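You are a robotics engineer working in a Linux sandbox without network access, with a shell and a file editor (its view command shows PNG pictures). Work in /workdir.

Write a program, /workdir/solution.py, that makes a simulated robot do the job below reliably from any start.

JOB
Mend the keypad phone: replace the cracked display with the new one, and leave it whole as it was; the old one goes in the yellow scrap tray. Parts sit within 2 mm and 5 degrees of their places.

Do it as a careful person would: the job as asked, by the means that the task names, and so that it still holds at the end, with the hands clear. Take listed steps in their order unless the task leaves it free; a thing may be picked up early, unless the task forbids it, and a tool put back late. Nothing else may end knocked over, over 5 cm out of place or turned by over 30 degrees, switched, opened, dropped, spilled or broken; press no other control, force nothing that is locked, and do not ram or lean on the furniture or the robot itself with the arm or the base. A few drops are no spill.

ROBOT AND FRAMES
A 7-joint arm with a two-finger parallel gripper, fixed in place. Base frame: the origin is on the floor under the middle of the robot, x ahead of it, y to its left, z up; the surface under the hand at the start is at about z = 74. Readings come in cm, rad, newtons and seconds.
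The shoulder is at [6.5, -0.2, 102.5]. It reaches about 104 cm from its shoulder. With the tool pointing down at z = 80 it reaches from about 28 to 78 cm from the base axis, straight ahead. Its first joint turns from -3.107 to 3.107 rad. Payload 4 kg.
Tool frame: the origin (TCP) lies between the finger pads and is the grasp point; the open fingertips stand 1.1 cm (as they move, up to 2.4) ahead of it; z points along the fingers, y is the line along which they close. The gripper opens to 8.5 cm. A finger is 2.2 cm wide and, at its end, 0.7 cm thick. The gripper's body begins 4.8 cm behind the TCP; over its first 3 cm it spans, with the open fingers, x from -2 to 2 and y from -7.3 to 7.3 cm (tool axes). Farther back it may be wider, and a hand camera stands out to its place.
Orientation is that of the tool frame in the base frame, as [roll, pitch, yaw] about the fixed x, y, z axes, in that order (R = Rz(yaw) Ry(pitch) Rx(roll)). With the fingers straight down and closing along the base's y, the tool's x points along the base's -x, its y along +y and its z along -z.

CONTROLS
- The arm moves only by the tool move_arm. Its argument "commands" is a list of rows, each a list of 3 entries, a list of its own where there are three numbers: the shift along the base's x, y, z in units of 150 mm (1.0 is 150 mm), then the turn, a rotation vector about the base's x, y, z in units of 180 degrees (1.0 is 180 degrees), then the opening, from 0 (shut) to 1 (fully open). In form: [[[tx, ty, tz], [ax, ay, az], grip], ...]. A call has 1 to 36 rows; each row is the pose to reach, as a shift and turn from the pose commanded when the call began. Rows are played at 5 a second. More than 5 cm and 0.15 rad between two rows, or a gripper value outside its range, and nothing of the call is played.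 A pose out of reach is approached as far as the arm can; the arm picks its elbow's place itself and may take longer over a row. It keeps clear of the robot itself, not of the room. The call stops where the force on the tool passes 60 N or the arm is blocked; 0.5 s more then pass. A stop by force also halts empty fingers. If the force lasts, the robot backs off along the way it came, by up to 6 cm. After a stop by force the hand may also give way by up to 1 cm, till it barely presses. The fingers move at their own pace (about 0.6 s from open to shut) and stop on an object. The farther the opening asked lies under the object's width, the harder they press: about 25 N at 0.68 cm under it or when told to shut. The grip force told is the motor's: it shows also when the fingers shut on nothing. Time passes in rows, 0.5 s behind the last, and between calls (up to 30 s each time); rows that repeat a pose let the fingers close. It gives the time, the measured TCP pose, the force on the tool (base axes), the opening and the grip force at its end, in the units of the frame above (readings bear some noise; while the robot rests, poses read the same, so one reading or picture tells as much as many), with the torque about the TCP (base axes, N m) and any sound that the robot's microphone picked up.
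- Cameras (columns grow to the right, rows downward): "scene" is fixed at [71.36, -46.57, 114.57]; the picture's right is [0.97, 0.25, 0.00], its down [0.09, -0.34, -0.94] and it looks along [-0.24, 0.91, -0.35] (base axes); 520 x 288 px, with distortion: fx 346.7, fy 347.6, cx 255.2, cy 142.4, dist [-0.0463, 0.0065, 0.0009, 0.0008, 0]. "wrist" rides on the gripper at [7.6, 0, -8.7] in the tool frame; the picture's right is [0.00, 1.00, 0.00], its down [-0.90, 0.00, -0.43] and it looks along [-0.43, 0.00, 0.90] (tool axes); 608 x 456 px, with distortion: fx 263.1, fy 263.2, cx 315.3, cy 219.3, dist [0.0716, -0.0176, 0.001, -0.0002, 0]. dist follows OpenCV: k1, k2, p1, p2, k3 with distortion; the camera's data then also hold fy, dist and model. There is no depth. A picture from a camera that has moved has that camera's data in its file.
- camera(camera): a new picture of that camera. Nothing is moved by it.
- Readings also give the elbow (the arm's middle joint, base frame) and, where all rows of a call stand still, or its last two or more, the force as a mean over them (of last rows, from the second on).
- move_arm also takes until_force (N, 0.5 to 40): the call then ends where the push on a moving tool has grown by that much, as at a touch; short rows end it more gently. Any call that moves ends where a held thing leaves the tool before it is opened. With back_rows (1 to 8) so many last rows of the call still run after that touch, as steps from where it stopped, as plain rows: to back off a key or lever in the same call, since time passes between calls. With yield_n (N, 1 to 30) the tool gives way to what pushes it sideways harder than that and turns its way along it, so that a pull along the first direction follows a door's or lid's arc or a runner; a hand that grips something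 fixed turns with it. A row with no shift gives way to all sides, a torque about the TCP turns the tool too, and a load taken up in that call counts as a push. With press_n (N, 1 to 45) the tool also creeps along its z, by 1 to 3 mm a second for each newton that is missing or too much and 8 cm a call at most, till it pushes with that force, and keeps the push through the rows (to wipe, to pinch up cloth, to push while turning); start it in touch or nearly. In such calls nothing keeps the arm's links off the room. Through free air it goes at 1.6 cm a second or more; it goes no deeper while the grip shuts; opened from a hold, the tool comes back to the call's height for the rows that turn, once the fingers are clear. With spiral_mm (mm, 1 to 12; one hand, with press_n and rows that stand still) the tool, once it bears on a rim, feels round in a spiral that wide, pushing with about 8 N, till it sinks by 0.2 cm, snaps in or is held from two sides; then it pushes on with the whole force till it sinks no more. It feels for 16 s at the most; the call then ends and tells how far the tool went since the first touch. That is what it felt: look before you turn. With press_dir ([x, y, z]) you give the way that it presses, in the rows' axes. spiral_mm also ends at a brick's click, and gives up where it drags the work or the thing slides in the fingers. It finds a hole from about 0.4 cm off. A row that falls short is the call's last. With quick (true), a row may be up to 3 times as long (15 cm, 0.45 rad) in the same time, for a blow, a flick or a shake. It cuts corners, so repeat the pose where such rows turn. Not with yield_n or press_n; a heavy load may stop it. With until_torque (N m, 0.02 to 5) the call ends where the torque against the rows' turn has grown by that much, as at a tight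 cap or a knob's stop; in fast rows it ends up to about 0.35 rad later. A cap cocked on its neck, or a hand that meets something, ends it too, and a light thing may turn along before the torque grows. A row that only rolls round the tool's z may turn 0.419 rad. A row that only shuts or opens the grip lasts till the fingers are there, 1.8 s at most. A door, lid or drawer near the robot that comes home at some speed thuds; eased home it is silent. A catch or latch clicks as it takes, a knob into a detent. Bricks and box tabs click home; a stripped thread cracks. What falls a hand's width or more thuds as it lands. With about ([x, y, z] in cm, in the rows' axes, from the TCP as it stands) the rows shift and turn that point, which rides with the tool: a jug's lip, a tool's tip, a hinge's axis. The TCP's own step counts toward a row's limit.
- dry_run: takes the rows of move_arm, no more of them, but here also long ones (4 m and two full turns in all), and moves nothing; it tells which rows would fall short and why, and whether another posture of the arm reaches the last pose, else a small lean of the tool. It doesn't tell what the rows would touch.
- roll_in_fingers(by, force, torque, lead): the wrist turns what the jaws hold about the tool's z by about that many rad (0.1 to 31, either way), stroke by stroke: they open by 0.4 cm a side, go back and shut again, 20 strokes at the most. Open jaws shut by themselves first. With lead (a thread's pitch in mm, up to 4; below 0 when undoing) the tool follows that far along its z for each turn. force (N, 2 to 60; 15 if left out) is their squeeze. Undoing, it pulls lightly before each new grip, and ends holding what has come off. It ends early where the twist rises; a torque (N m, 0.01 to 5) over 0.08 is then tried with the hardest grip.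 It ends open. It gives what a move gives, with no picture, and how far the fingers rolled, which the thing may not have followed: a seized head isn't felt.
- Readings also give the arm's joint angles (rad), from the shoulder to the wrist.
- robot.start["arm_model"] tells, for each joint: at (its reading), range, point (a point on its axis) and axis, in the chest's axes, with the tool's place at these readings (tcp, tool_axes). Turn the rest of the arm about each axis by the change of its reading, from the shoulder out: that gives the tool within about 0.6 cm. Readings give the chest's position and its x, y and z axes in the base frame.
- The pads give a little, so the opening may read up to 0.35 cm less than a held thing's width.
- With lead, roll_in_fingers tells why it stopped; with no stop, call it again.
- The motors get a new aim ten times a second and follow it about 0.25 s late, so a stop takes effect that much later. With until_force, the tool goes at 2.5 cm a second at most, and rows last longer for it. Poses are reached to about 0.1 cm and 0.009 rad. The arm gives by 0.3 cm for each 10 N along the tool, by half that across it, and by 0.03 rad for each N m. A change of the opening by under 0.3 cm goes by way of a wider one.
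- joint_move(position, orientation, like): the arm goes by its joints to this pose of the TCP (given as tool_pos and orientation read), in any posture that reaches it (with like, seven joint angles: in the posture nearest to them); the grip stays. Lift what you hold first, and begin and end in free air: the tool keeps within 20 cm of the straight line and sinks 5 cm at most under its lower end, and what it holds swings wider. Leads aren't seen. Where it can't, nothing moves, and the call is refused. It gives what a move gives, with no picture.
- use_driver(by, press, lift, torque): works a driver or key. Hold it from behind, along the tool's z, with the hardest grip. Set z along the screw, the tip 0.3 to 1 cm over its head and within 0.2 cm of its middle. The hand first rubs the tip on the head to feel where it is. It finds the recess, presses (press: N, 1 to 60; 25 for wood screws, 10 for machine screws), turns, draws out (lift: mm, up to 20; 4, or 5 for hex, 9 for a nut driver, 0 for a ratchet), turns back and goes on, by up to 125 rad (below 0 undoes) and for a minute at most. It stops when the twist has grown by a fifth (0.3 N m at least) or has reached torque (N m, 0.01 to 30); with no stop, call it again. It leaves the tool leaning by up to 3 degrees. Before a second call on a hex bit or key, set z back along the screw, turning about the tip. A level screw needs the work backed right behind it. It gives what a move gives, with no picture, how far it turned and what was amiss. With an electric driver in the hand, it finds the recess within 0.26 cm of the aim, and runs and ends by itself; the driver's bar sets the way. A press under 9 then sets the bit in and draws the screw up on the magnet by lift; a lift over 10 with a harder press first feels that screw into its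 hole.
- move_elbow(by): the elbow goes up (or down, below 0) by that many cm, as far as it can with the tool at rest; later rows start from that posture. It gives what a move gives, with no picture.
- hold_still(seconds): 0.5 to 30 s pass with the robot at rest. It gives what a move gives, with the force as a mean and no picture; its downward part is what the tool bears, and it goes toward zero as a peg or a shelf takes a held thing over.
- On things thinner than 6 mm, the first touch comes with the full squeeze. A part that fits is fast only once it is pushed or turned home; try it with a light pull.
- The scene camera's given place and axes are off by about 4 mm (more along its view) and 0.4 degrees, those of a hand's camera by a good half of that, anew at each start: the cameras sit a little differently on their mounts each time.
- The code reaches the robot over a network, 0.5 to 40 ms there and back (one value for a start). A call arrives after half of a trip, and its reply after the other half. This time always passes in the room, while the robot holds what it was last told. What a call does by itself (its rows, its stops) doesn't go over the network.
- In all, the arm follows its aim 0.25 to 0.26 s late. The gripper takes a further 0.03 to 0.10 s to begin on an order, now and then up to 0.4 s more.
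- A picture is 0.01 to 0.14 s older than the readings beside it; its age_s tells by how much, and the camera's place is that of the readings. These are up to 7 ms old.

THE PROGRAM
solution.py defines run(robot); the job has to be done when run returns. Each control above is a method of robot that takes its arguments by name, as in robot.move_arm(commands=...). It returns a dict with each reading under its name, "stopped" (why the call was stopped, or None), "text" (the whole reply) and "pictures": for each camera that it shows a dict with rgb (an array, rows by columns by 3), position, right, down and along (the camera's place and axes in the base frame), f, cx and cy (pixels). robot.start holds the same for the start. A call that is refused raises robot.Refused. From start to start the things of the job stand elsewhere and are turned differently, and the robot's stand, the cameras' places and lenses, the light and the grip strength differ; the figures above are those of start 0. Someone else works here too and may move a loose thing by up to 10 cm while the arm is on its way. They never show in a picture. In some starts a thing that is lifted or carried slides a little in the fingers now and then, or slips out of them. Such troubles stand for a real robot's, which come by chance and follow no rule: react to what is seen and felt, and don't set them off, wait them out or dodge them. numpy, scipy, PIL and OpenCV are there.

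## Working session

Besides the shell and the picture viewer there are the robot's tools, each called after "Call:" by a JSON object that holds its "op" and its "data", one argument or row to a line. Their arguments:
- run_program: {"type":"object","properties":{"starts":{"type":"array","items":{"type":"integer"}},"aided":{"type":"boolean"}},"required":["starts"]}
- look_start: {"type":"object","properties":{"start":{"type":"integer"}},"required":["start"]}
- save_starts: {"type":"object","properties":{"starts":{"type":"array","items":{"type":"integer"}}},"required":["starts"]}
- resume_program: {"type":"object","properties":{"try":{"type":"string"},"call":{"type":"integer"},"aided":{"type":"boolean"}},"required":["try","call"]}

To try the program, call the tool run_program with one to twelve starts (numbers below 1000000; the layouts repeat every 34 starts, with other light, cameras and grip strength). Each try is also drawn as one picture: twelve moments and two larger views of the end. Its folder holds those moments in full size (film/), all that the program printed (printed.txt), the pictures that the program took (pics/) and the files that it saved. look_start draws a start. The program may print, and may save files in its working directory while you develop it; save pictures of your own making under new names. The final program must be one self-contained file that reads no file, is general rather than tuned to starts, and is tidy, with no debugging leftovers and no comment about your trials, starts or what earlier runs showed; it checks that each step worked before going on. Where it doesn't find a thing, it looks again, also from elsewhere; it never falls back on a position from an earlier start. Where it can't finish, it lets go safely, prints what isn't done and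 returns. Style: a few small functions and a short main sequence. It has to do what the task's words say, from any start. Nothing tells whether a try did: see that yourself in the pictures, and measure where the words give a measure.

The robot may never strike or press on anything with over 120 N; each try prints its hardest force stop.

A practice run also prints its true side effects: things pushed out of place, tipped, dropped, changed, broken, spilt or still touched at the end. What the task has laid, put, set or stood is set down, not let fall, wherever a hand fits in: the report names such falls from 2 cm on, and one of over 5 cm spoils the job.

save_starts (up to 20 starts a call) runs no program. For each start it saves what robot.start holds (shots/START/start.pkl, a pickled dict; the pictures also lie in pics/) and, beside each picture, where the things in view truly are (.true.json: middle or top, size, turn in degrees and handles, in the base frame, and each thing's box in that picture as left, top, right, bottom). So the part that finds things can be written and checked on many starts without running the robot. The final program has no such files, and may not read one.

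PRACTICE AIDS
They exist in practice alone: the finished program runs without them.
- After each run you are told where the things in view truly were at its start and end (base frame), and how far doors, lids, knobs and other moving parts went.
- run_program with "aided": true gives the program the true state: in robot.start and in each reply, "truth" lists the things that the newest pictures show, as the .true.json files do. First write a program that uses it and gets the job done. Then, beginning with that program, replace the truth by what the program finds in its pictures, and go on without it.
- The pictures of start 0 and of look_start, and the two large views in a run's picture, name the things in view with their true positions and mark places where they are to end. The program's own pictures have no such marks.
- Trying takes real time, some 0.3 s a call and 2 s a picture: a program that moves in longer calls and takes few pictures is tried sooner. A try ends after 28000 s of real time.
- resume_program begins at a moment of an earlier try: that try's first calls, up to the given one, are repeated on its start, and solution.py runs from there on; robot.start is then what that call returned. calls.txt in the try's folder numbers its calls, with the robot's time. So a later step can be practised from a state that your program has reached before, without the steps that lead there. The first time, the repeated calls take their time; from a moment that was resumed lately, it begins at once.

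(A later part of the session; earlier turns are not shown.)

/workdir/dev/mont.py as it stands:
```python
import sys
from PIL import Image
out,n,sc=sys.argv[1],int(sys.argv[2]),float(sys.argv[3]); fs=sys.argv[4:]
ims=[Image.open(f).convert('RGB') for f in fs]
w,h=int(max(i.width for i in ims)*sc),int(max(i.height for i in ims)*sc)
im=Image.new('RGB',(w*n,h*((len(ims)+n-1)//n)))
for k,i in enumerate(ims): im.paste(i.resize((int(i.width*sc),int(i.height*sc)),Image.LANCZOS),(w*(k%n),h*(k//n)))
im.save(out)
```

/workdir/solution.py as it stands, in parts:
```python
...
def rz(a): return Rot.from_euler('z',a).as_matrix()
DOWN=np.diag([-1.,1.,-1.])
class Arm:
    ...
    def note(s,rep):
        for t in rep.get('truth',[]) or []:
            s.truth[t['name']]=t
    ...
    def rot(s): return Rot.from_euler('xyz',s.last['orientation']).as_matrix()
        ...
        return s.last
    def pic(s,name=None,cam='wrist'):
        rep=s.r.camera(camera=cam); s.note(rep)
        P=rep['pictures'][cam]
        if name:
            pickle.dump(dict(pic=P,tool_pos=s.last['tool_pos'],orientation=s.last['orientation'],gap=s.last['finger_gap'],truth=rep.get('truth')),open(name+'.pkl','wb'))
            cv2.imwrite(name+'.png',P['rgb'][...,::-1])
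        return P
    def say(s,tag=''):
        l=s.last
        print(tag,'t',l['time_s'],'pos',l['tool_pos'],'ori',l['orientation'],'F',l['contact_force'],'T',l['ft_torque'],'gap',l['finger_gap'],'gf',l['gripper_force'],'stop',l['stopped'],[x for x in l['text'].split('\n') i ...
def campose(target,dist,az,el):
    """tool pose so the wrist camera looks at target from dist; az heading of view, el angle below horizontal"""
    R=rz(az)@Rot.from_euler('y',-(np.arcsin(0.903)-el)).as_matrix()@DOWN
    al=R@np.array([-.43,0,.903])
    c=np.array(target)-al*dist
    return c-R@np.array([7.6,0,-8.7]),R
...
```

View /workdir/pics/a.png

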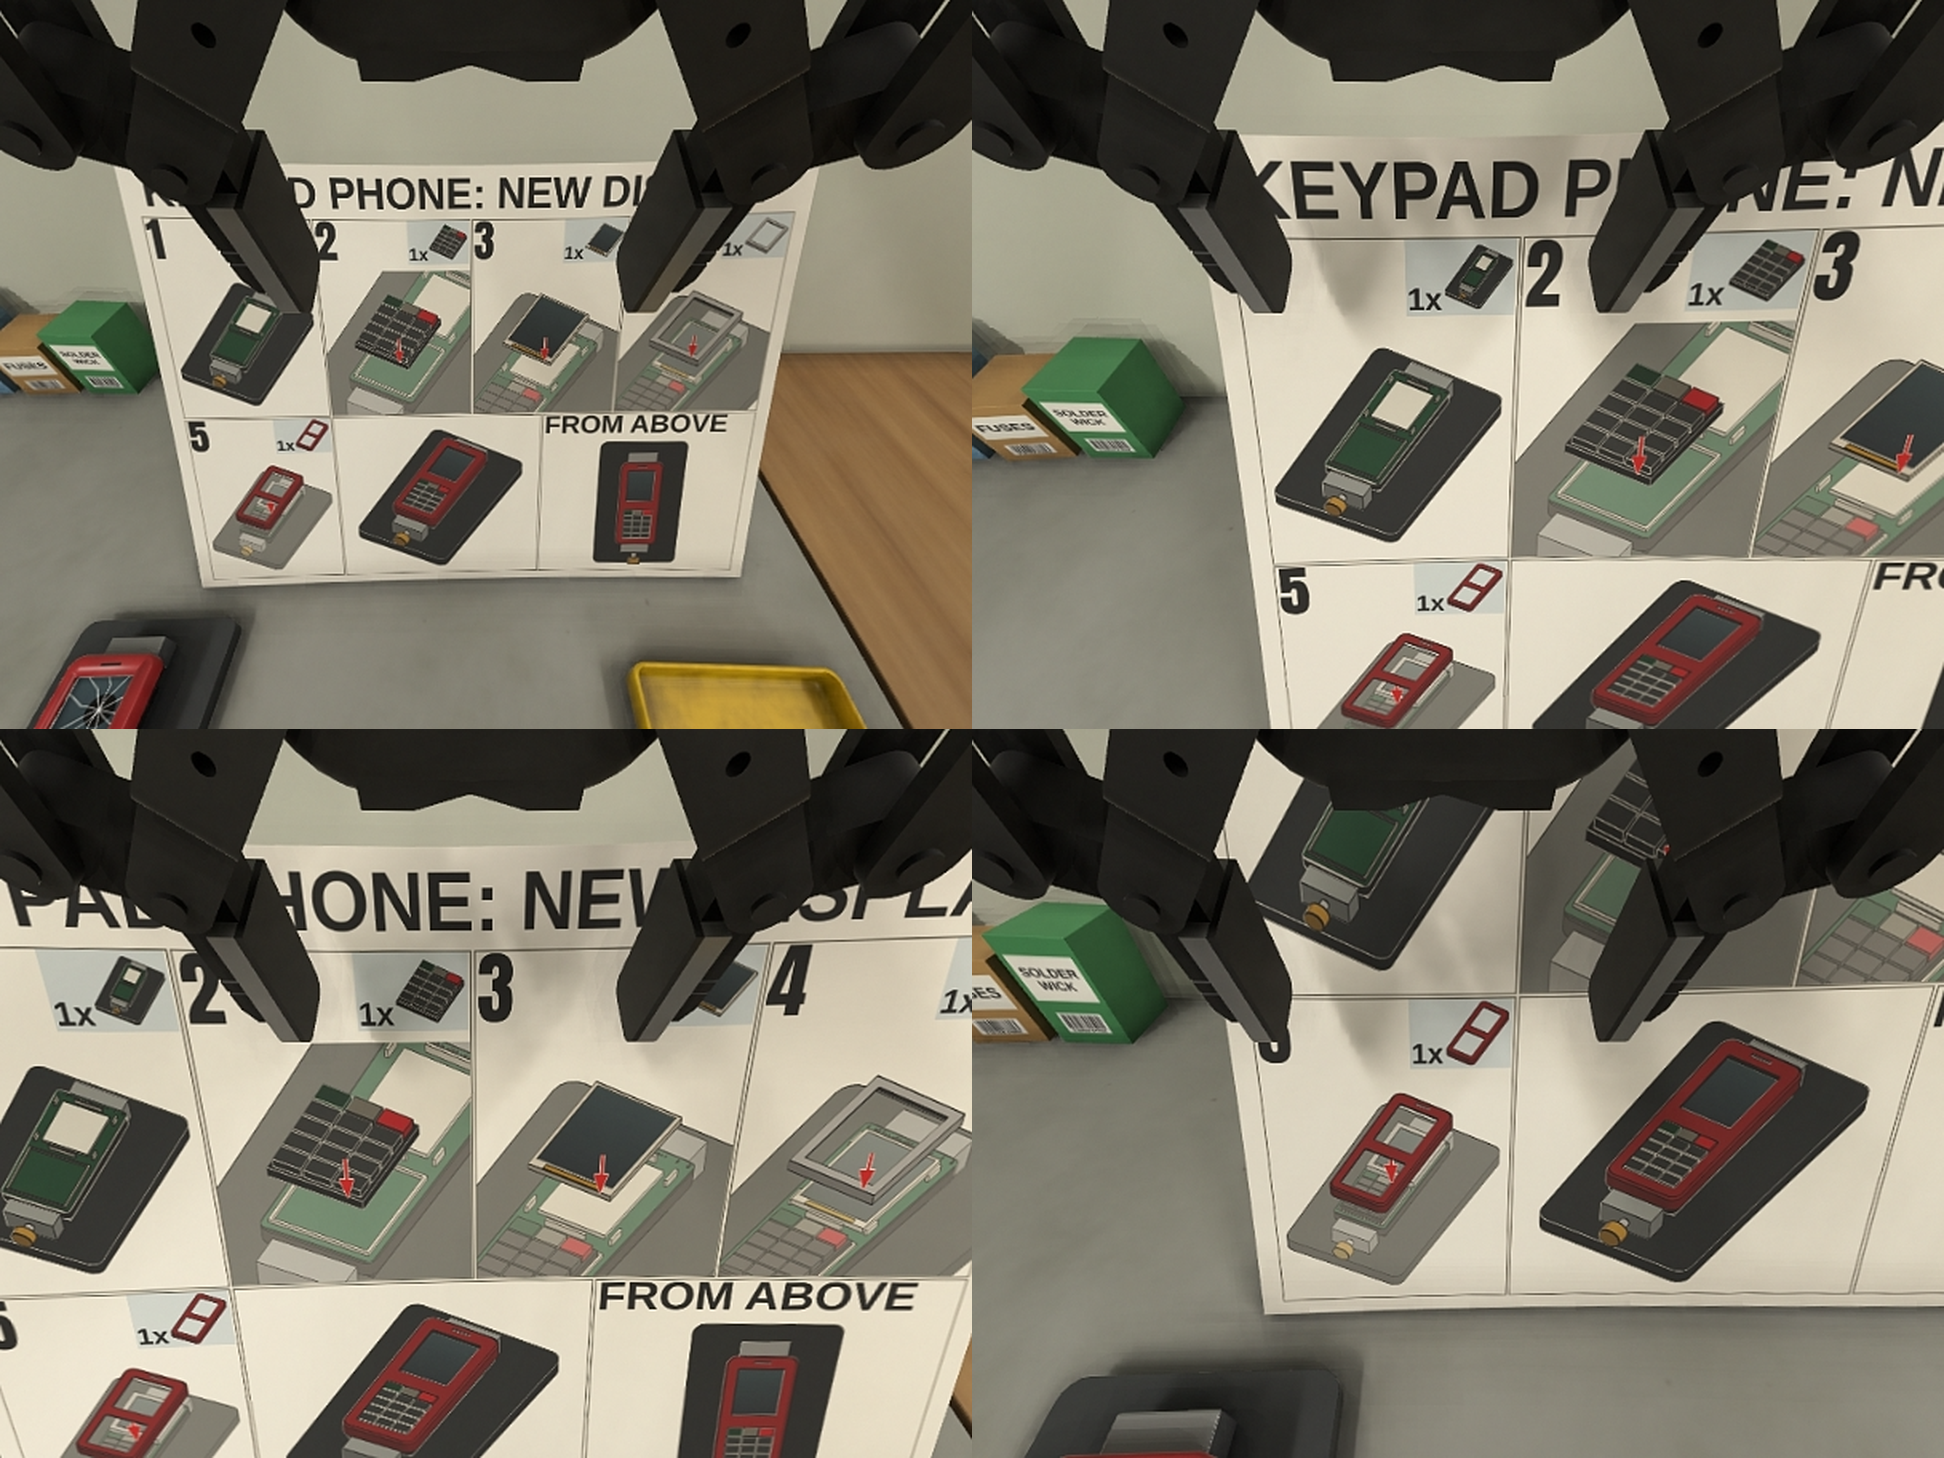

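View /workdir/pics/b.png

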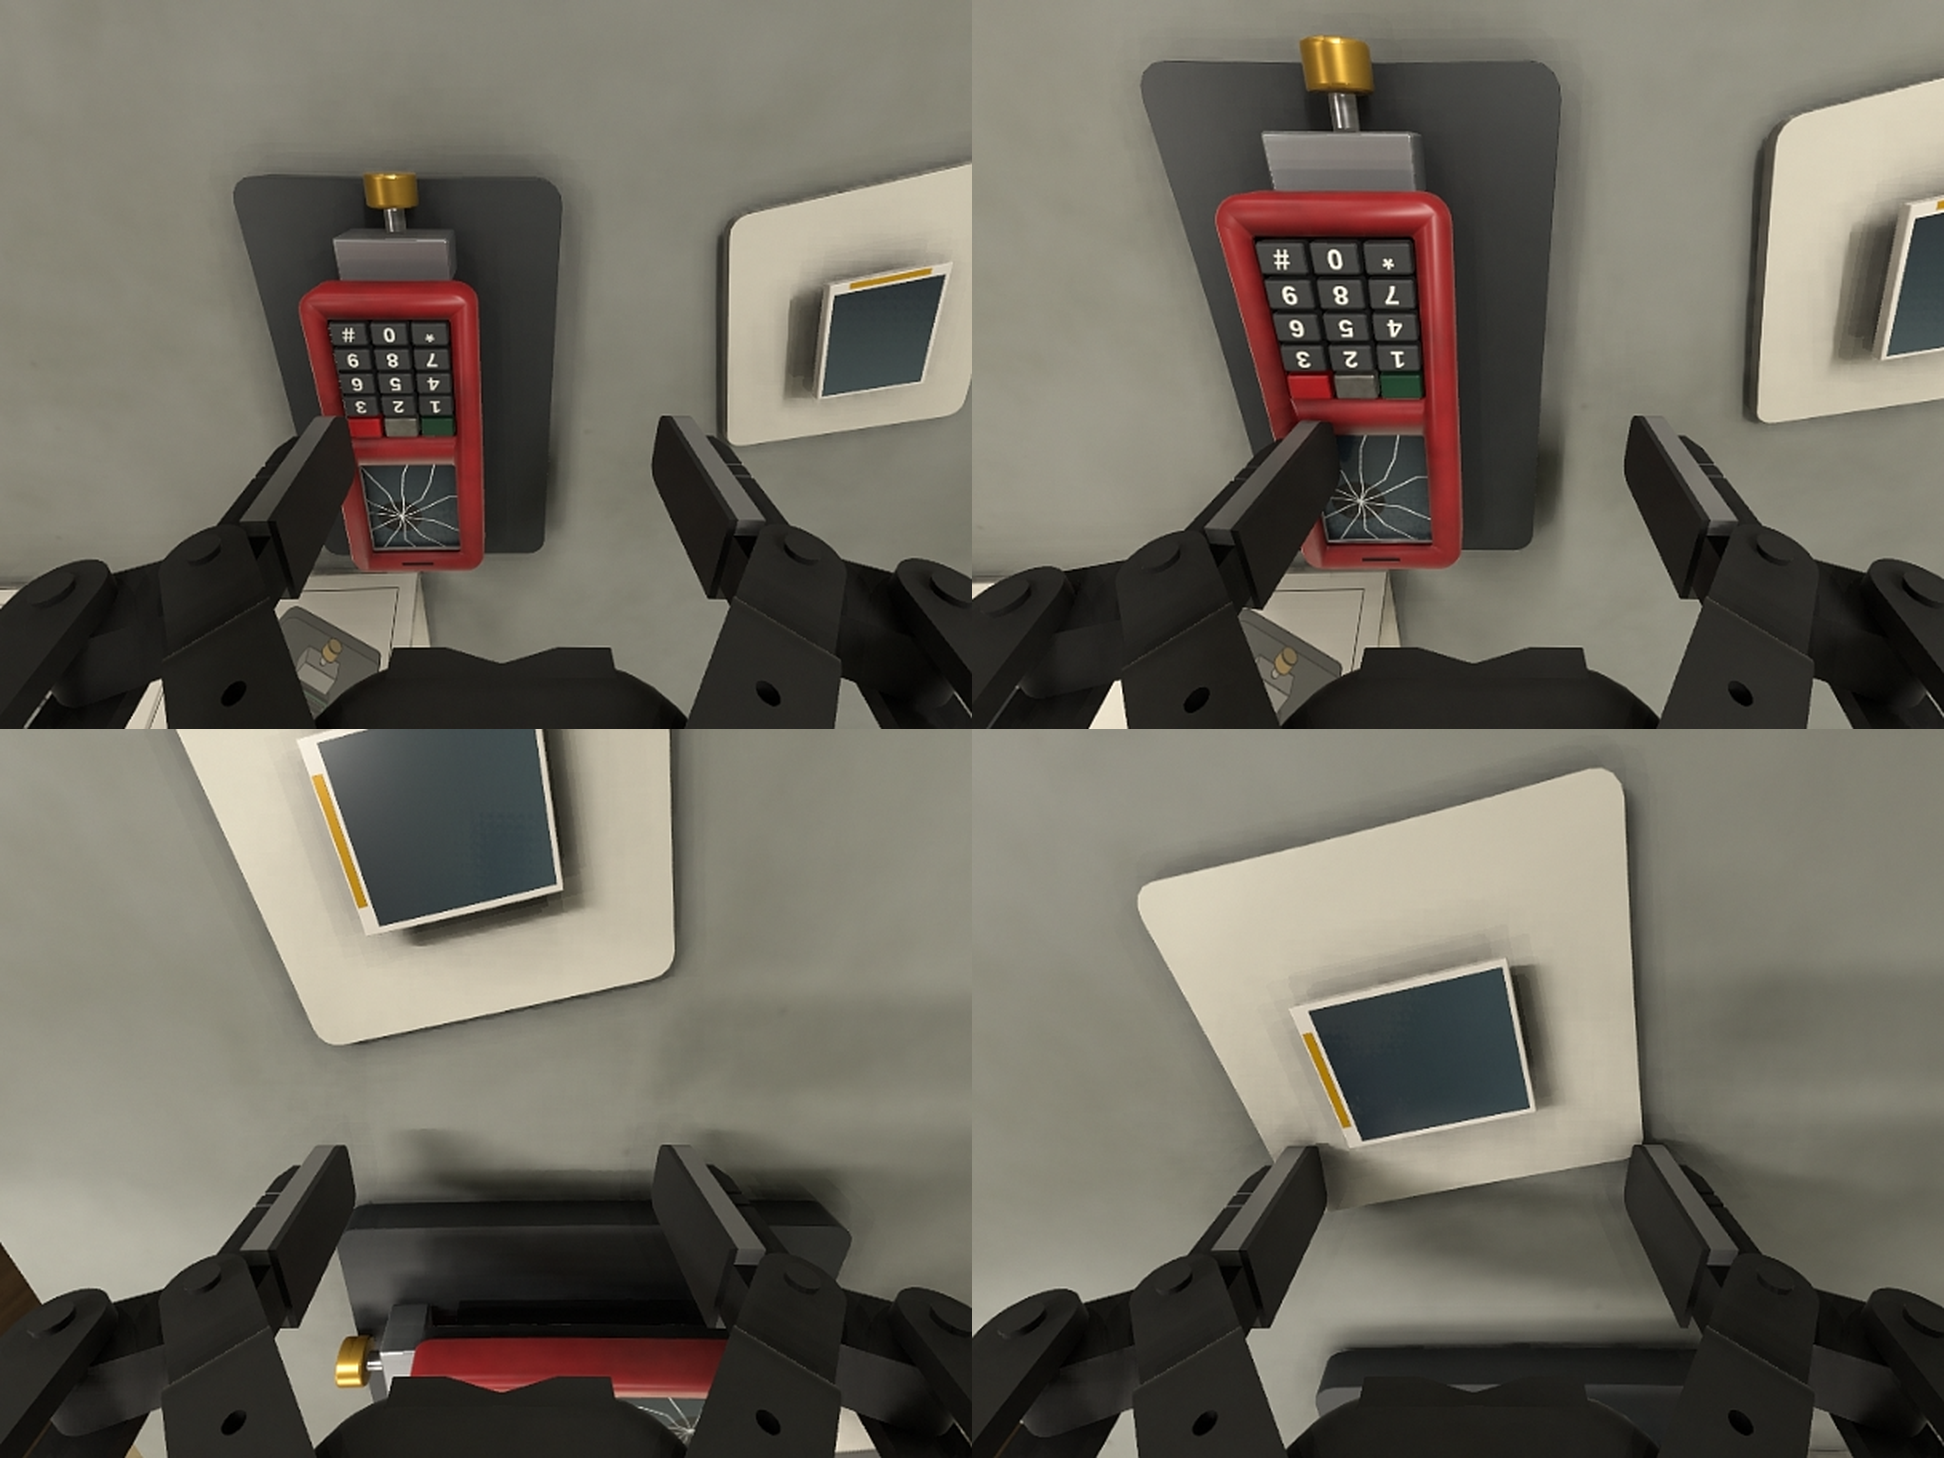

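```bash
cd /workdir/runs/004_start7; python3 -c "
import pickle
for n in 'leaf_21 ph0 ph1 ph2 ph3 ph4 ph5 ph6 nd0 nd1 nd2'.split():
    d=pickle.load(open(n+'.pkl','rb')); print(n,d['tool_pos'],d['orientation'],[(t['name'],t.get('centre'),t['yaw']) for t in d['truth'] if t['name'] in('display rest','new display','clamped keypad phone')])
"; sed -n 7,8p printed.txt; python3 -c "
from PIL import Image
Image.open('leaf_10r.png').crop((130,190,608,345)).resize((1912,620),Image.LANCZOS).save('../../pics/a.png')
Image.open('leaf_00r.png').crop((170,190,608,345)).resize((1752,620),Image.LANCZOS).save('../../pics/b.png')
"; python3 ../../dev/mont.py ../../pics/a.png 1 1 ../../pics/a.png ../../pics/b.png
```

```text
leaf_21 [67.26, 28.25, 86.45] [3.14, 0.342, -2.358] [('new display', [22.9, 51.9, 75.5], -33.0), ('clamped keypad phone', [36.7, 42.4, 76.0], -45.0)]
ph0 [33.06, 43.47, 89.25] [-3.14, 0.003, -2.356] [('new display', [22.9, 51.9, 75.5], -33.0), ('clamped keypad phone', [36.7, 42.4, 76.0], -45.0), ('display rest', [22.9, 51.9, 74.6], -33.0)]
ph1 [33.17, 43.48, 81.19] [3.14, 0.002, -2.356] [('new display', [22.9, 51.9, 75.5], -33.0), ('clamped keypad phone', [36.7, 42.4, 76.0], -45.0), ('display rest', [22.9, 51.9, 74.6], -33.0)]
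ph2 [35.22, 45.23, 79.17] [-3.121, -0.004, -2.367] [('new display', [22.9, 51.9, 75.5], -33.0), ('clamped keypad phone', [36.7, 42.4, 76.0], -45.0), ('display rest', [22.9, 51.9, 74.6], -33.0)]
ph3 [37.83, 47.97, 78.81] [-3.126, -0.012, -2.374] [('new display', [22.9, 51.9, 75.5], -33.0), ('clamped keypad phone', [37.4, 43.1, 76.0], -44.0), ('display rest', [22.9, 51.9, 74.6], -33.0)]
ph4 [33.2, 43.45, 83.32] [3.141, 0.0, 2.354] [('new display', [22.9, 51.9, 75.5], -33.0), ('clamped keypad phone', [37.4, 43.1, 76.0], -44.0), ('display rest', [22.9, 51.9, 74.6], -33.0)]
ph5 [29.73, 46.93, 77.32] [-3.14, 0.002, 2.354] [('new display', [22.9, 51.9, 75.5], -33.0), ('clamped keypad phone', [37.4, 43.1, 76.0], -44.0), ('display rest', [22.9, 51.9, 74.6], -33.0)]
ph6 [26.07, 50.43, 75.58] [3.141, 0.002, 2.354] [('new display', [22.5, 52.3, 75.4], -32.0), ('display rest', [22.5, 52.3, 74.6], -33.0), ('clamped keypad phone', [37.4, 43.1, 76.0], -44.0)]
nd0 [19.01, 53.3, 76.45] [-3.131, 0.002, -2.134] [('new display', [22.5, 52.4, 75.4], -33.0), ('display rest', [22.5, 52.3, 74.6], -33.0), ('clamped keypad phone', [37.4, 43.1, 76.0], -44.0)]
nd1 [20.94, 56.71, 76.31] [-3.136, -0.005, -2.133] [('new display', [23.8, 55.6, 75.0], -28.0), ('display rest', [22.5, 52.3, 74.6], -33.0), ('clamped keypad phone', [37.4, 43.1, 76.0], -44.0)]
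nd2 [17.26, 50.44, 75.66] [-3.129, 0.014, -2.129] [('new display', [18.9, 50.0, 75.2], -24.0), ('display rest', [17.9, 46.7, 74.6], -29.0), ('clamped keypad phone', [37.4, 43.1, 76.0], -44.0)]
 t 10.5 pos [72.39, 33.38, 96.44] ori [3.14, 0.342, -2.355] F [-0.8, 0.4, 0.4] T [0.01, -0.02, 0.0] gap 8.52 gf 0.0 stop None ['out of reach, approached as far as the arm can: row 4 (row 4: joint 7 at its end (1 is at the shoulder); short by 1.0 cm and 0.0 rad)', "joints allow a turn about the tool's z of: [6.109, 0.0]"]
 t 11.8 pos [67.26, 28.25, 86.45] ori [3.14, 0.342, -2.358] F [-0.3, 0.1, -0.3] T [0.01, -0.03, -0.02] gap 8.52 gf 0.0 stop None ["joints allow a turn about the tool's z of: [6.109, -0.175]"]
```

View /workdir/pics/a.png

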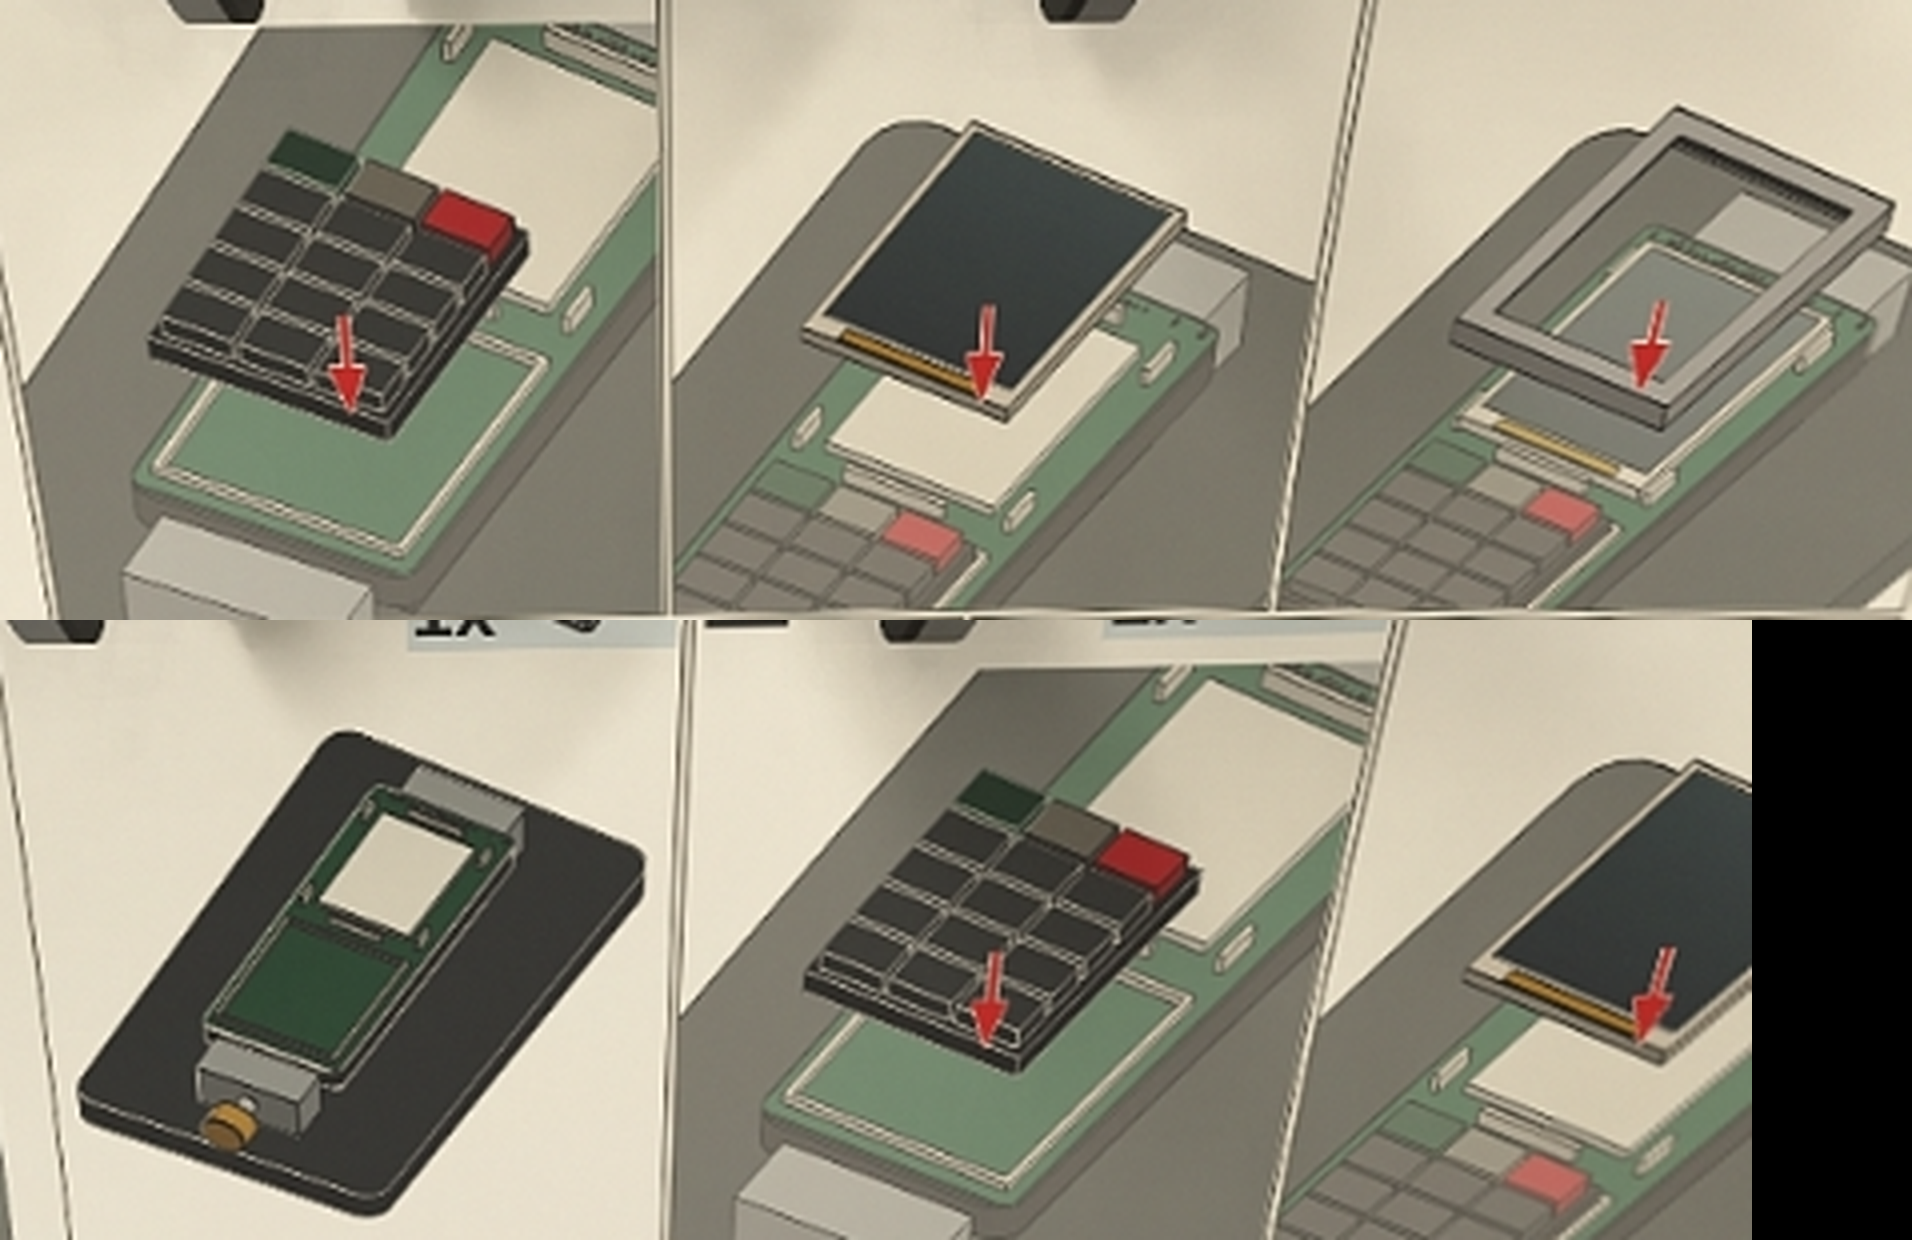

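```bash
cd /workdir; python3 - <<'E'
import pickle,json,numpy as np
for s in range(34):
    d=pickle.load(open(f'shots/{s}/start.pkl','rb'))
    T={}
    for c in('scene','wrist'):
        for t in json.load(open(f'shots/{s}/pics/000_{c}.true.json'))['things']: T[t['name']]=t
    ph=np.array(T['red front shell']['centre']); c=np.sqrt(.5); F=np.array([[c,c,0],[-c,c,0],[0,0,1]])
    loc=lambda n: (np.round(F.T@(np.array(T[n]['centre'])-ph),1)[:2].tolist(),T[n]['yaw']) if n in T else None
    print(s,d['joint angles'],'leaf',loc('repair leaflet'),'new',loc('new display'),'spk',loc('test speaker'),'plug',loc('purple test plug'),d['pictures']['scene']['rgb'].shape[:2],d['pictures']['wrist']['f'])
E
python3 - <<'E'
s=open('/workdir/dev/lib.py').read()
a=s.index('    def go('); b=s.index('    def pic(')
s=s[:a]+'''    def rel(s,d=(0,0,0),w=(0,0,0),gap=None,step=4.0,hold=0,rstep=0.13,**kw):
        d=np.array(d,float); w=np.array(w,float)
        g=s.grip if gap is None else gap/8.5
        n=max(1,int(np.ceil(max(np.linalg.norm(d)/step,np.linalg.norm(w)/rstep))))
        n=min(n,36-hold)
        rows=[[(d*min(1,k/n)/15).tolist(),(w*min(1,k/n)/np.pi).tolist(),float(g)] for k in range(1,n+1+hold)]
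        s.last=s.r.move_arm(commands=rows,**kw); s.grip=g
        s.note(s.last)
        return s.last
    def go(s,p=None,R=None,gap=None,fine=False,**kw):
        p=s.pos if p is None else np.array(p,float); R=s.R if R is None else R
        s.R=R
        for k in range(4 if fine else 1):
            d=p-s.pos; w=Rot.from_matrix(R@s.rot.T).as_rotvec()
            if k and np.linalg.norm(d)<0.025 and np.linalg.norm(w)<0.002: break
            s.rel(d,w,gap,**kw)
            if 'out of reach' in s.last['text']: s.say('SHORT')
        return s.last
    def jm(s,p,R):
        h=np.arctan2(p[1],p[0]-6)
        s.last=s.r.joint_move(position=list(map(float,p)),orientation=Rot.from_matrix(R).as_euler('xyz').tolist(),like=[float(h),0.6,0,1.5,0,1.1,0.]); s.R=R; s.note(s.last)
'''+s[b:]
s=s.replace("'joint a','elbow','chest'","'joint a','elbow','chest','joints allow','truth'")
open('/workdir/dev/lib.py','w').write(s)
E
cat > dev/e2.py <<'E'
def run(robot):
    a=Arm(robot)
    T=a.truth
    ph=np.array(T['red front shell']['centre']); ph[2]=0; F=rz(np.radians(-45))
    R=rz(np.radians(-135))@DOWN
    a.jm(ph+[0,0,98],R); a.say('jm'); print(a.last['joint angles']); a.pic('top')
    a.go(ph+F@[13,0,79],R,fine=True); a.say()
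    for g in (8.5,7,6,5,4.2,3.6,2,0):
        a.go(ph+F@[13,0,77],R,gap=g,fine=True,hold=2); a.say('free')
        a.rel([0,0,-2.5],step=0.1,until_force=3); a.say('touch %.1f'%g)
        a.last=robot.hold_still(seconds=1); a.say('still')
        a.rel([0,0,1.5])
    a.go(ph+F@[13,0,86],R,gap=8.5)
    a.go(ph+F@[0,0,86],R,fine=True); a.pic('p0')
    a.go(ph+F@[0,-3,82],R,fine=True); a.pic('p1')
    a.go(ph+F@[0,-8,88],R)
    p,Rs=campose(ph+[0,0,77.5],15,np.radians(-135-90),np.radians(25)); 
    a.go(ph+F@[0,0,90],rz(np.radians(-225))@DOWN)
    a.go(p+[0,0,0],Rs); a.say('side'); a.pic('side')
E
cat dev/lib.py dev/e2.py > solution.py
```

```text
0 [1.253, 0.354, -0.007, 1.588, 0.003, 1.201, 1.88] leaf None new ([-14.7, -0.1], -62.0) spk ([-35.5, 2.5], -45.0) plug ([-27.4, -7.6], 45.0) (288, 520) 263.1
1 [1.337, 0.417, -0.045, 1.489, 0.019, 1.236, 1.758] leaf None new ([-13.2, -3.5], -34.0) spk None plug ([-27.4, -7.7], 45.0) (288, 520) 263.1
2 [0.262, 0.501, -0.452, 1.349, 0.218, 1.34, 2.426] leaf ([17.7, 22.0], -46.0) new ([-15.7, -4.0], -75.0) spk None plug None (288, 520) 263.1
3 [0.012, 0.321, -0.665, 1.592, 0.204, 1.299, 2.435] leaf None new ([-19.9, 7.6], -43.0) spk None plug None (288, 520) 263.1
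4 [0.86, 0.255, 0.007, 1.438, -0.002, 1.449, 2.286] leaf None new ([-19.9, 3.7], -62.0) spk None plug None (288, 520) 263.1
5 [0.86, 0.267, -0.04, 1.487, 0.01, 1.386, 2.241] leaf ([16.3, 24.7], -38.0) new ([-16.2, -9.7], -78.0) spk None plug None (288, 520) 263.1
6 [1.199, 0.3, -0.014, 1.412, 0.003, 1.429, 1.93] leaf None new ([-20.4, 3.5], -32.0) spk ([-35.6, 2.5], -45.0) plug ([-27.4, -7.6], 45.0) (288, 520) 263.1
7 [-0.297, 0.398, -0.89, 1.618, 0.319, 1.278, 2.492] leaf ([21.9, 20.8], -44.0) new ([-16.5, -3.1], -33.0) spk None plug None (288, 520) 263.1
8 [0.459, 0.307, -0.216, 1.344, 0.065, 1.497, 2.471] leaf None new ([-16.5, -8.3], -56.0) spk None plug None (288, 520) 263.1
9 [-0.59, 0.428, -1.127, 1.555, 0.391, 1.405, 2.574] leaf None new ([-18.2, 5.3], -54.0) spk None plug None (288, 520) 263.1
10 [0.688, 0.225, -0.12, 1.611, 0.028, 1.307, 2.33] leaf None new ([-17.7, -9.8], -42.0) spk None plug None (288, 520) 263.1
11 [-0.789, 0.457, -1.15, 1.607, 0.426, 1.356, 2.726] leaf None new ([-12.5, 3.2], -37.0) spk None plug None (288, 520) 263.1
12 [-0.785, 0.421, -1.421, 1.548, 0.415, 1.529, 2.501] leaf None new ([-15.2, 4.2], -26.0) spk None plug None (288, 520) 263.1
13 [1.543, 0.312, -0.044, 1.438, 0.014, 1.391, 1.555] leaf None new ([-14.7, -2.5], -10.0) spk ([-35.4, 2.5], -45.0) plug ([-27.4, -7.7], 45.0) (288, 520) 263.1
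14 [0.843, 0.264, -0.021, 1.496, 0.005, 1.381, 2.279] leaf None new ([-14.1, 0.3], -44.0) spk None plug None (288, 520) 263.1
15 [0.819, 0.396, -0.119, 1.454, 0.047, 1.293, 2.201] leaf ([22.8, 24.2], -42.0) new ([-16.6, 3.7], -68.0) spk None plug None (288, 520) 263.1
16 [1.634, 0.382, -0.021, 1.443, 0.009, 1.318, 1.487] leaf None new ([-14.8, -1.5], -18.0) spk None plug ([-27.4, -7.7], 45.0) (288, 520) 263.1
17 [1.325, 0.311, 0.016, 1.384, -0.005, 1.445, 1.834] leaf None new ([-14.2, 1.6], -9.0) spk None plug ([-27.4, -7.6], 45.0) (288, 520) 263.1
18 [-0.562, 0.436, -1.126, 1.574, 0.398, 1.384, 2.541] leaf None new ([-15.8, 12.6], -59.0) spk None plug None (288, 520) 263.1
19 [-0.38, 0.41, -1.094, 1.511, 0.367, 1.442, 2.414] leaf None new ([-17.0, -5.0], -22.0) spk None plug None (288, 520) 263.1
20 [1.211, 0.3, 0.003, 1.422, -0.002, 1.419, 1.934] leaf ([9.3, 23.1], -54.0) new ([-16.5, -5.4], -17.0) spk ([-35.4, 2.5], -45.0) plug ([-27.4, -7.7], 45.0) (288, 520) 263.1
21 [0.585, 0.463, -0.11, 1.306, 0.051, 1.375, 2.449] leaf None new ([-13.2, -10.9], -34.0) spk None plug None (288, 520) 263.1
22 [1.15, 0.232, -0.009, 1.456, 0.002, 1.454, 1.981] leaf None new ([-18.5, 7.4], -10.0) spk None plug None (288, 520) 263.1
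23 [1.639, 0.161, -0.002, 1.607, 0.0, 1.372, 1.501] leaf None new ([-12.4, -7.9], -39.0) spk None plug None (288, 520) 263.1
24 [1.148, 0.3, -0.031, 1.456, 0.009, 1.386, 1.962] leaf None new ([-13.5, -8.0], -37.0) spk None plug ([-27.4, -7.8], 45.0) (288, 520) 263.1
25 [0.386, 0.363, -0.288, 1.332, 0.101, 1.463, 2.475] leaf ([16.9, 24.3], -40.0) new ([-17.2, 5.9], -76.0) spk None plug None (288, 520) 263.1
26 [1.218, 0.312, 0.01, 1.487, -0.003, 1.342, 1.934] leaf None new ([-16.3, 5.9], -80.0) spk ([-35.4, 2.5], -45.0) plug ([-27.4, -7.7], 45.0) (288, 520) 263.1
27 [1.545, 0.396, -0.042, 1.534, 0.017, 1.211, 1.552] leaf None new ([-14.1, 2.3], -46.0) spk ([-35.5, 2.5], -45.0) plug ([-27.4, -7.6], 45.0) (288, 520) 263.1
28 [0.428, 0.511, 0.75, 1.436, -0.351, 1.33, -2.8] leaf None new ([-15.1, -2.6], -41.0) spk None plug None (288, 520) 263.1
29 [0.545, 0.358, -0.162, 1.306, 0.058, 1.484, 2.438] leaf ([9.5, 24.5], -41.0) new ([-13.8, -2.6], -23.0) spk None plug None (288, 520) 263.1
30 [0.492, 0.185, -0.251, 1.564, 0.047, 1.4, 2.395] leaf None new ([-12.2, -3.3], -36.0) spk None plug None (288, 520) 263.1
31 [-0.227, 0.356, -0.853, 1.557, 0.274, 1.353, 2.487] leaf None new ([-16.9, 10.7], -56.0) spk None plug None (288, 520) 263.1
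32 [-0.476, 0.604, -0.916, 1.379, 0.476, 1.388, 2.704] leaf None new ([-15.1, -10.1], -62.0) spk None plug None (288, 520) 263.1
33 [1.208, 0.286, 0.072, 1.368, -0.021, 1.487, 2.004] leaf None new ([-12.7, 7.7], -37.0) spk ([-35.5, 2.5], -45.0) plug ([-27.4, -7.7], 45.0) (288, 520) 263.1
```

Call:
{"op": "run_program", "data": {
  "starts": [7],
  "aided": true
}}

```text
start 7: the program ran to its end; ended at 104 s after 77 calls; force stops 0; side effects: none; picture: runs/005_start7/film.png
truly, at the start (base frame, cm): new display middle [22.9, 51.9, 75.5], turned -33.0 degrees; phone keypad middle [34.8, 40.5, 78.1], turned -45.0 degrees; display retainer middle [38.5, 44.1, 77.9], turned -45.0 degrees; red front shell middle [36.8, 42.4, 77.9], turned -45.0 degrees; cracked display middle [38.5, 44.1, 78.0], turned -45.0 degrees; scrap top [64.3, 14.9, 74.4], turned -45.0 degrees; yellow scrap tray middle [64.3, 14.9, 75.2], turned -45.0 degrees; clamped keypad phone middle [36.7, 42.4, 76.0], turned -45.0 degrees; repair leaflet middle [67.0, 41.6, 87.3], turned -44.0 degrees
truly, at the end (base frame, cm): new display middle [22.9, 51.9, 75.5], turned -33.0 degrees; phone keypad middle [34.8, 40.5, 78.1], turned -45.0 degrees; display retainer middle [38.5, 44.1, 77.9], turned -45.0 degrees; red front shell middle [36.8, 42.4, 77.9], turned -45.0 degrees; cracked display middle [38.5, 44.1, 78.0], turned -45.0 degrees; scrap top [64.3, 14.9, 74.4], turned -45.0 degrees; clamped keypad phone middle [36.7, 42.4, 76.0], turned -45.0 degrees; display rest middle [22.9, 51.9, 74.6], turned -33.0 degrees; repair leaflet middle [67.0, 41.6, 87.3], turned -44.0 degrees; purple test plug middle [11.9, 56.4, 74.5], turned 45.0 degrees; blue test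 plug middle [9.0, 54.4, 74.6], turned 45.0 degrees; yellow test plug middle [6.8, 51.5, 74.6], turned 45.0 degrees; yellow scrap tray middle [64.3, 14.9, 75.2], turned -45.0 degrees; test speaker middle [13.4, 69.3, 78.5], turned -45.0 degrees; stock carton of wick middle [48.7, 79.3, 78.2], turned -47.0 degrees; stock carton of fuses middle [44.0, 83.9, 77.3], turned -41.0 degrees
.22 gf 0.1 stop None ['mean force: [-0.02, -0.07, 0.27]']
free t 67.7 pos [45.99, 33.23, 77.05] ori [3.138, -0.004, 0.784] F [-0.6, -0.5, -0.3] T [-0.01, -0.01, 0.03] gap 3.65 gf 0.0 stop None ['mean force: [-0.12, 0.06, -0.14]']
touch 3.6 t 70.2 pos [46.1, 33.2, 76.3] ori [3.138, -0.002, 0.784] F [1.0, 0.8, 1.1] T [0.01, 0.0, 0.0] gap 3.65 gf 0.1 stop stopped in row 10: the force on the tool changed by as much as was asked; the commanded pose now lies on the row's line, as far along as the tool got ["stopped in row 10: the force on the tool changed by as much as was asked; the commanded pose now lies on the row's line, as far along as the tool got"]
still t 71.7 pos [46.1, 33.19, 76.3] ori [3.138, -0.004, 0.784] F [-0.4, -1.0, -0.1] T [0.0, 0.0, 0.01] gap 3.65 gf 0.1 stop None ['mean force: [0.01, -0.25, 0.29]']
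free t 76.9 pos [45.93, 33.23, 77.05] ori [3.138, -0.003, 0.793] F [0.1, 0.5, -0.2] T [-0.02, -0.04, -0.01] gap 2.04 gf 0.1 stop None ['mean force: [-0.17, -0.41, 0.08]']
touch 2.0 t 79.4 pos [45.93, 33.23, 76.43] ori [3.138, -0.003, 0.793] F [-0.1, 0.0, 1.3] T [0.01, 0.02, 0.0] gap 2.04 gf 0.0 stop stopped in row 10: the force on the tool changed by as much as was asked; the commanded pose now lies on the row's line, as far along as the tool got ["stopped in row 10: the force on the tool changed by as much as was asked; the commanded pose now lies on the row's line, as far along as the tool got"]
still t 80.9 pos [45.94, 33.24, 76.43] ori [3.138, -0.003, 0.793] F [0.5, 0.0, 0.4] T [0.03, 0.0, -0.01] gap 2.04 gf 0.1 stop None ['mean force: [-0.07, -0.24, -0.01]']
free t 86.1 pos [46.08, 33.23, 76.97] ori [-3.14, 0.0, 0.784] F [0.0, 0.2, -0.6] T [0.02, 0.02, -0.01] gap 0.01 gf 20.3 stop None ['mean force: [-0.22, 0.3, -0.08]']
touch 0.0 t 88.2 pos [45.92, 33.33, 76.38] ori [-3.14, 0.002, 0.784] F [0.4, 0.2, 0.5] T [-0.02, 0.03, -0.01] gap 0.01 gf 20.1 stop stopped in row 8: the force on the tool changed by as much as was asked; the commanded pose now lies on the row's line, as far along as the tool got ["stopped in row 8: the force on the tool changed by as much as was asked; the commanded pose now lies on the row's line, as far along as the tool got"]
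still t 89.7 pos [45.91, 33.33, 76.38] ori [-3.14, 0.0, 0.784] F [0.3, 0.2, 0.4] T [0.02, 0.01, 0.0] gap 0.01 gf 20.1 stop None ['mean force: [-0.01, -0.09, 0.01]']
side t 103.9 pos [38.32, 40.87, 82.12] ori [-3.138, 0.698, -0.775] F [0.3, 0.5, 0.3] T [-0.01, -0.03, 0.0] gap 8.51 gf 0.1 stop None []
```

```bash
cd /workdir/runs/005_start7; cut -c1-150 printed.txt | grep -v ^touch; cut -c1-90 calls.txt | head -30|tr '\n' ' '; python3 ../../dev/mont.py ../../pics/a.png 2 1.5 top.png p0.png p1.png side.png
```

```text
jm t 8.2 pos [36.81, 42.39, 97.96] ori [-3.14, 0.002, 0.787] F [0.2, 0.6, 0.5] T [0.0, 0.01, 0.01] gap 8.52 gf 0.1 stop None []
[0.991, 0.56, 0.089, 1.309, -0.051, 1.278, -0.113]
 t 12.1 pos [45.99, 33.14, 79.02] ori [-3.14, 0.003, 0.787] F [0.2, 0.2, -0.6] T [-0.03, 0.01, 0.0] gap 8.52 gf 0.1 stop None []
free t 16.6 pos [46.04, 33.13, 77.06] ori [-3.14, 0.0, 0.778] F [-0.7, -0.3, 0.6] T [0.01, 0.0, 0.01] gap 8.52 gf 0.0 stop None ['mean force: [0.25, 0
still t 22.8 pos [46.02, 33.17, 75.09] ori [-3.14, 0.0, 0.778] F [-0.8, -0.5, 0.4] T [-0.05, 0.01, 0.01] gap 8.52 gf 0.3 stop None ['mean force: [-0.0
free t 28.0 pos [45.98, 33.18, 76.97] ori [-3.14, 0.0, 0.787] F [1.1, 0.1, -0.5] T [-0.01, -0.01, -0.02] gap 7.0 gf 0.0 stop None ['mean force: [0.13,
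still t 33.5 pos [46.01, 33.19, 75.64] ori [-3.14, 0.0, 0.787] F [0.1, 0.3, -0.5] T [-0.02, -0.01, -0.01] gap 7.04 gf 0.1 stop None ['mean force: [-0.
free t 38.7 pos [45.99, 33.23, 77.06] ori [3.136, 0.005, 0.787] F [-1.0, 0.3, -0.5] T [-0.01, -0.02, 0.02] gap 6.0 gf 0.1 stop None ['mean force: [0.1
still t 43.5 pos [45.97, 33.18, 75.9] ori [3.138, 0.005, 0.787] F [-0.4, 0.4, 0.4] T [0.01, -0.03, 0.02] gap 6.01 gf 0.3 stop None ['mean force: [-0.2
free t 48.8 pos [46.03, 33.25, 76.97] ori [3.14, 0.002, 0.791] F [-0.4, -0.1, -0.3] T [0.0, 0.0, 0.0] gap 5.05 gf 0.0 stop None ['mean force: [-0.31, 
still t 53.1 pos [45.97, 33.25, 76.09] ori [3.14, 0.0, 0.789] F [0.2, -0.2, -0.5] T [-0.01, 0.02, 0.04] gap 5.05 gf 0.2 stop None ['mean force: [0.16,
free t 58.3 pos [46.01, 33.22, 77.04] ori [-3.14, -0.002, 0.787] F [-0.1, -0.4, -0.2] T [-0.01, 0.0, -0.02] gap 4.2 gf 0.0 stop None ['mean force: [-0
still t 62.5 pos [45.98, 33.17, 76.23] ori [-3.14, -0.002, 0.787] F [0.1, 0.0, -0.4] T [-0.01, 0.03, 0.04] gap 4.22 gf 0.1 stop None ['mean force: [-0
free t 67.7 pos [45.99, 33.23, 77.05] ori [3.138, -0.004, 0.784] F [-0.6, -0.5, -0.3] T [-0.01, -0.01, 0.03] gap 3.65 gf 0.0 stop None ['mean force: [
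still t 71.7 pos [46.1, 33.19, 76.3] ori [3.138, -0.004, 0.784] F [-0.4, -1.0, -0.1] T [0.0, 0.0, 0.01] gap 3.65 gf 0.1 stop None ['mean force: [0.01,
free t 76.9 pos [45.93, 33.23, 77.05] ori [3.138, -0.003, 0.793] F [0.1, 0.5, -0.2] T [-0.02, -0.04, -0.01] gap 2.04 gf 0.1 stop None ['mean force: [-
still t 80.9 pos [45.94, 33.24, 76.43] ori [3.138, -0.003, 0.793] F [0.5, 0.0, 0.4] T [0.03, 0.0, -0.01] gap 2.04 gf 0.1 stop None ['mean force: [-0.0
free t 86.1 pos [46.08, 33.23, 76.97] ori [-3.14, 0.0, 0.784] F [0.0, 0.2, -0.6] T [0.02, 0.02, -0.01] gap 0.01 gf 20.3 stop None ['mean force: [-0.22
still t 89.7 pos [45.91, 33.33, 76.38] ori [-3.14, 0.0, 0.784] F [0.3, 0.2, 0.4] T [0.02, 0.01, 0.0] gap 0.01 gf 20.1 stop None ['mean force: [-0.01, 
side t 103.9 pos [38.32, 40.87, 82.12] ori [-3.138, 0.698, -0.775] F [0.3, 0.5, 0.3] T [-0.01, -0.03, 0.0] gap 8.51 gf 0.1 stop None []
1 8.2 s joint_move 2 8.2 s camera 3 9.9 s move_arm 4 10.7 s move_arm 5 11.4 s move_arm 6 12.1 s move_arm 7 13.2 s move_arm 8 14.3 s move_arm 9 15.4 s move_arm 10 16.6 s move_arm 11 21.3 s move_arm 12 22.8 s hold_still 13 23.6 s move_arm 14 24.7 s move_arm 15 25.8 s move_arm 16 26.9 s move_arm 17 28.0 s move_arm 18 32.0 s move_arm 19 33.5 s hold_still 20 34.2 s move_arm 21 35.3 s move_arm 22 36.4 s move_arm 23 37.5 s move_arm 24 38.7 s move_arm 25 42.0 s move_arm 26 43.5 s hold_still 27 44.3 s move_arm 28 45.4 s move_arm 29 46.5 s move_arm 30 47.6 s move_arm 
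```

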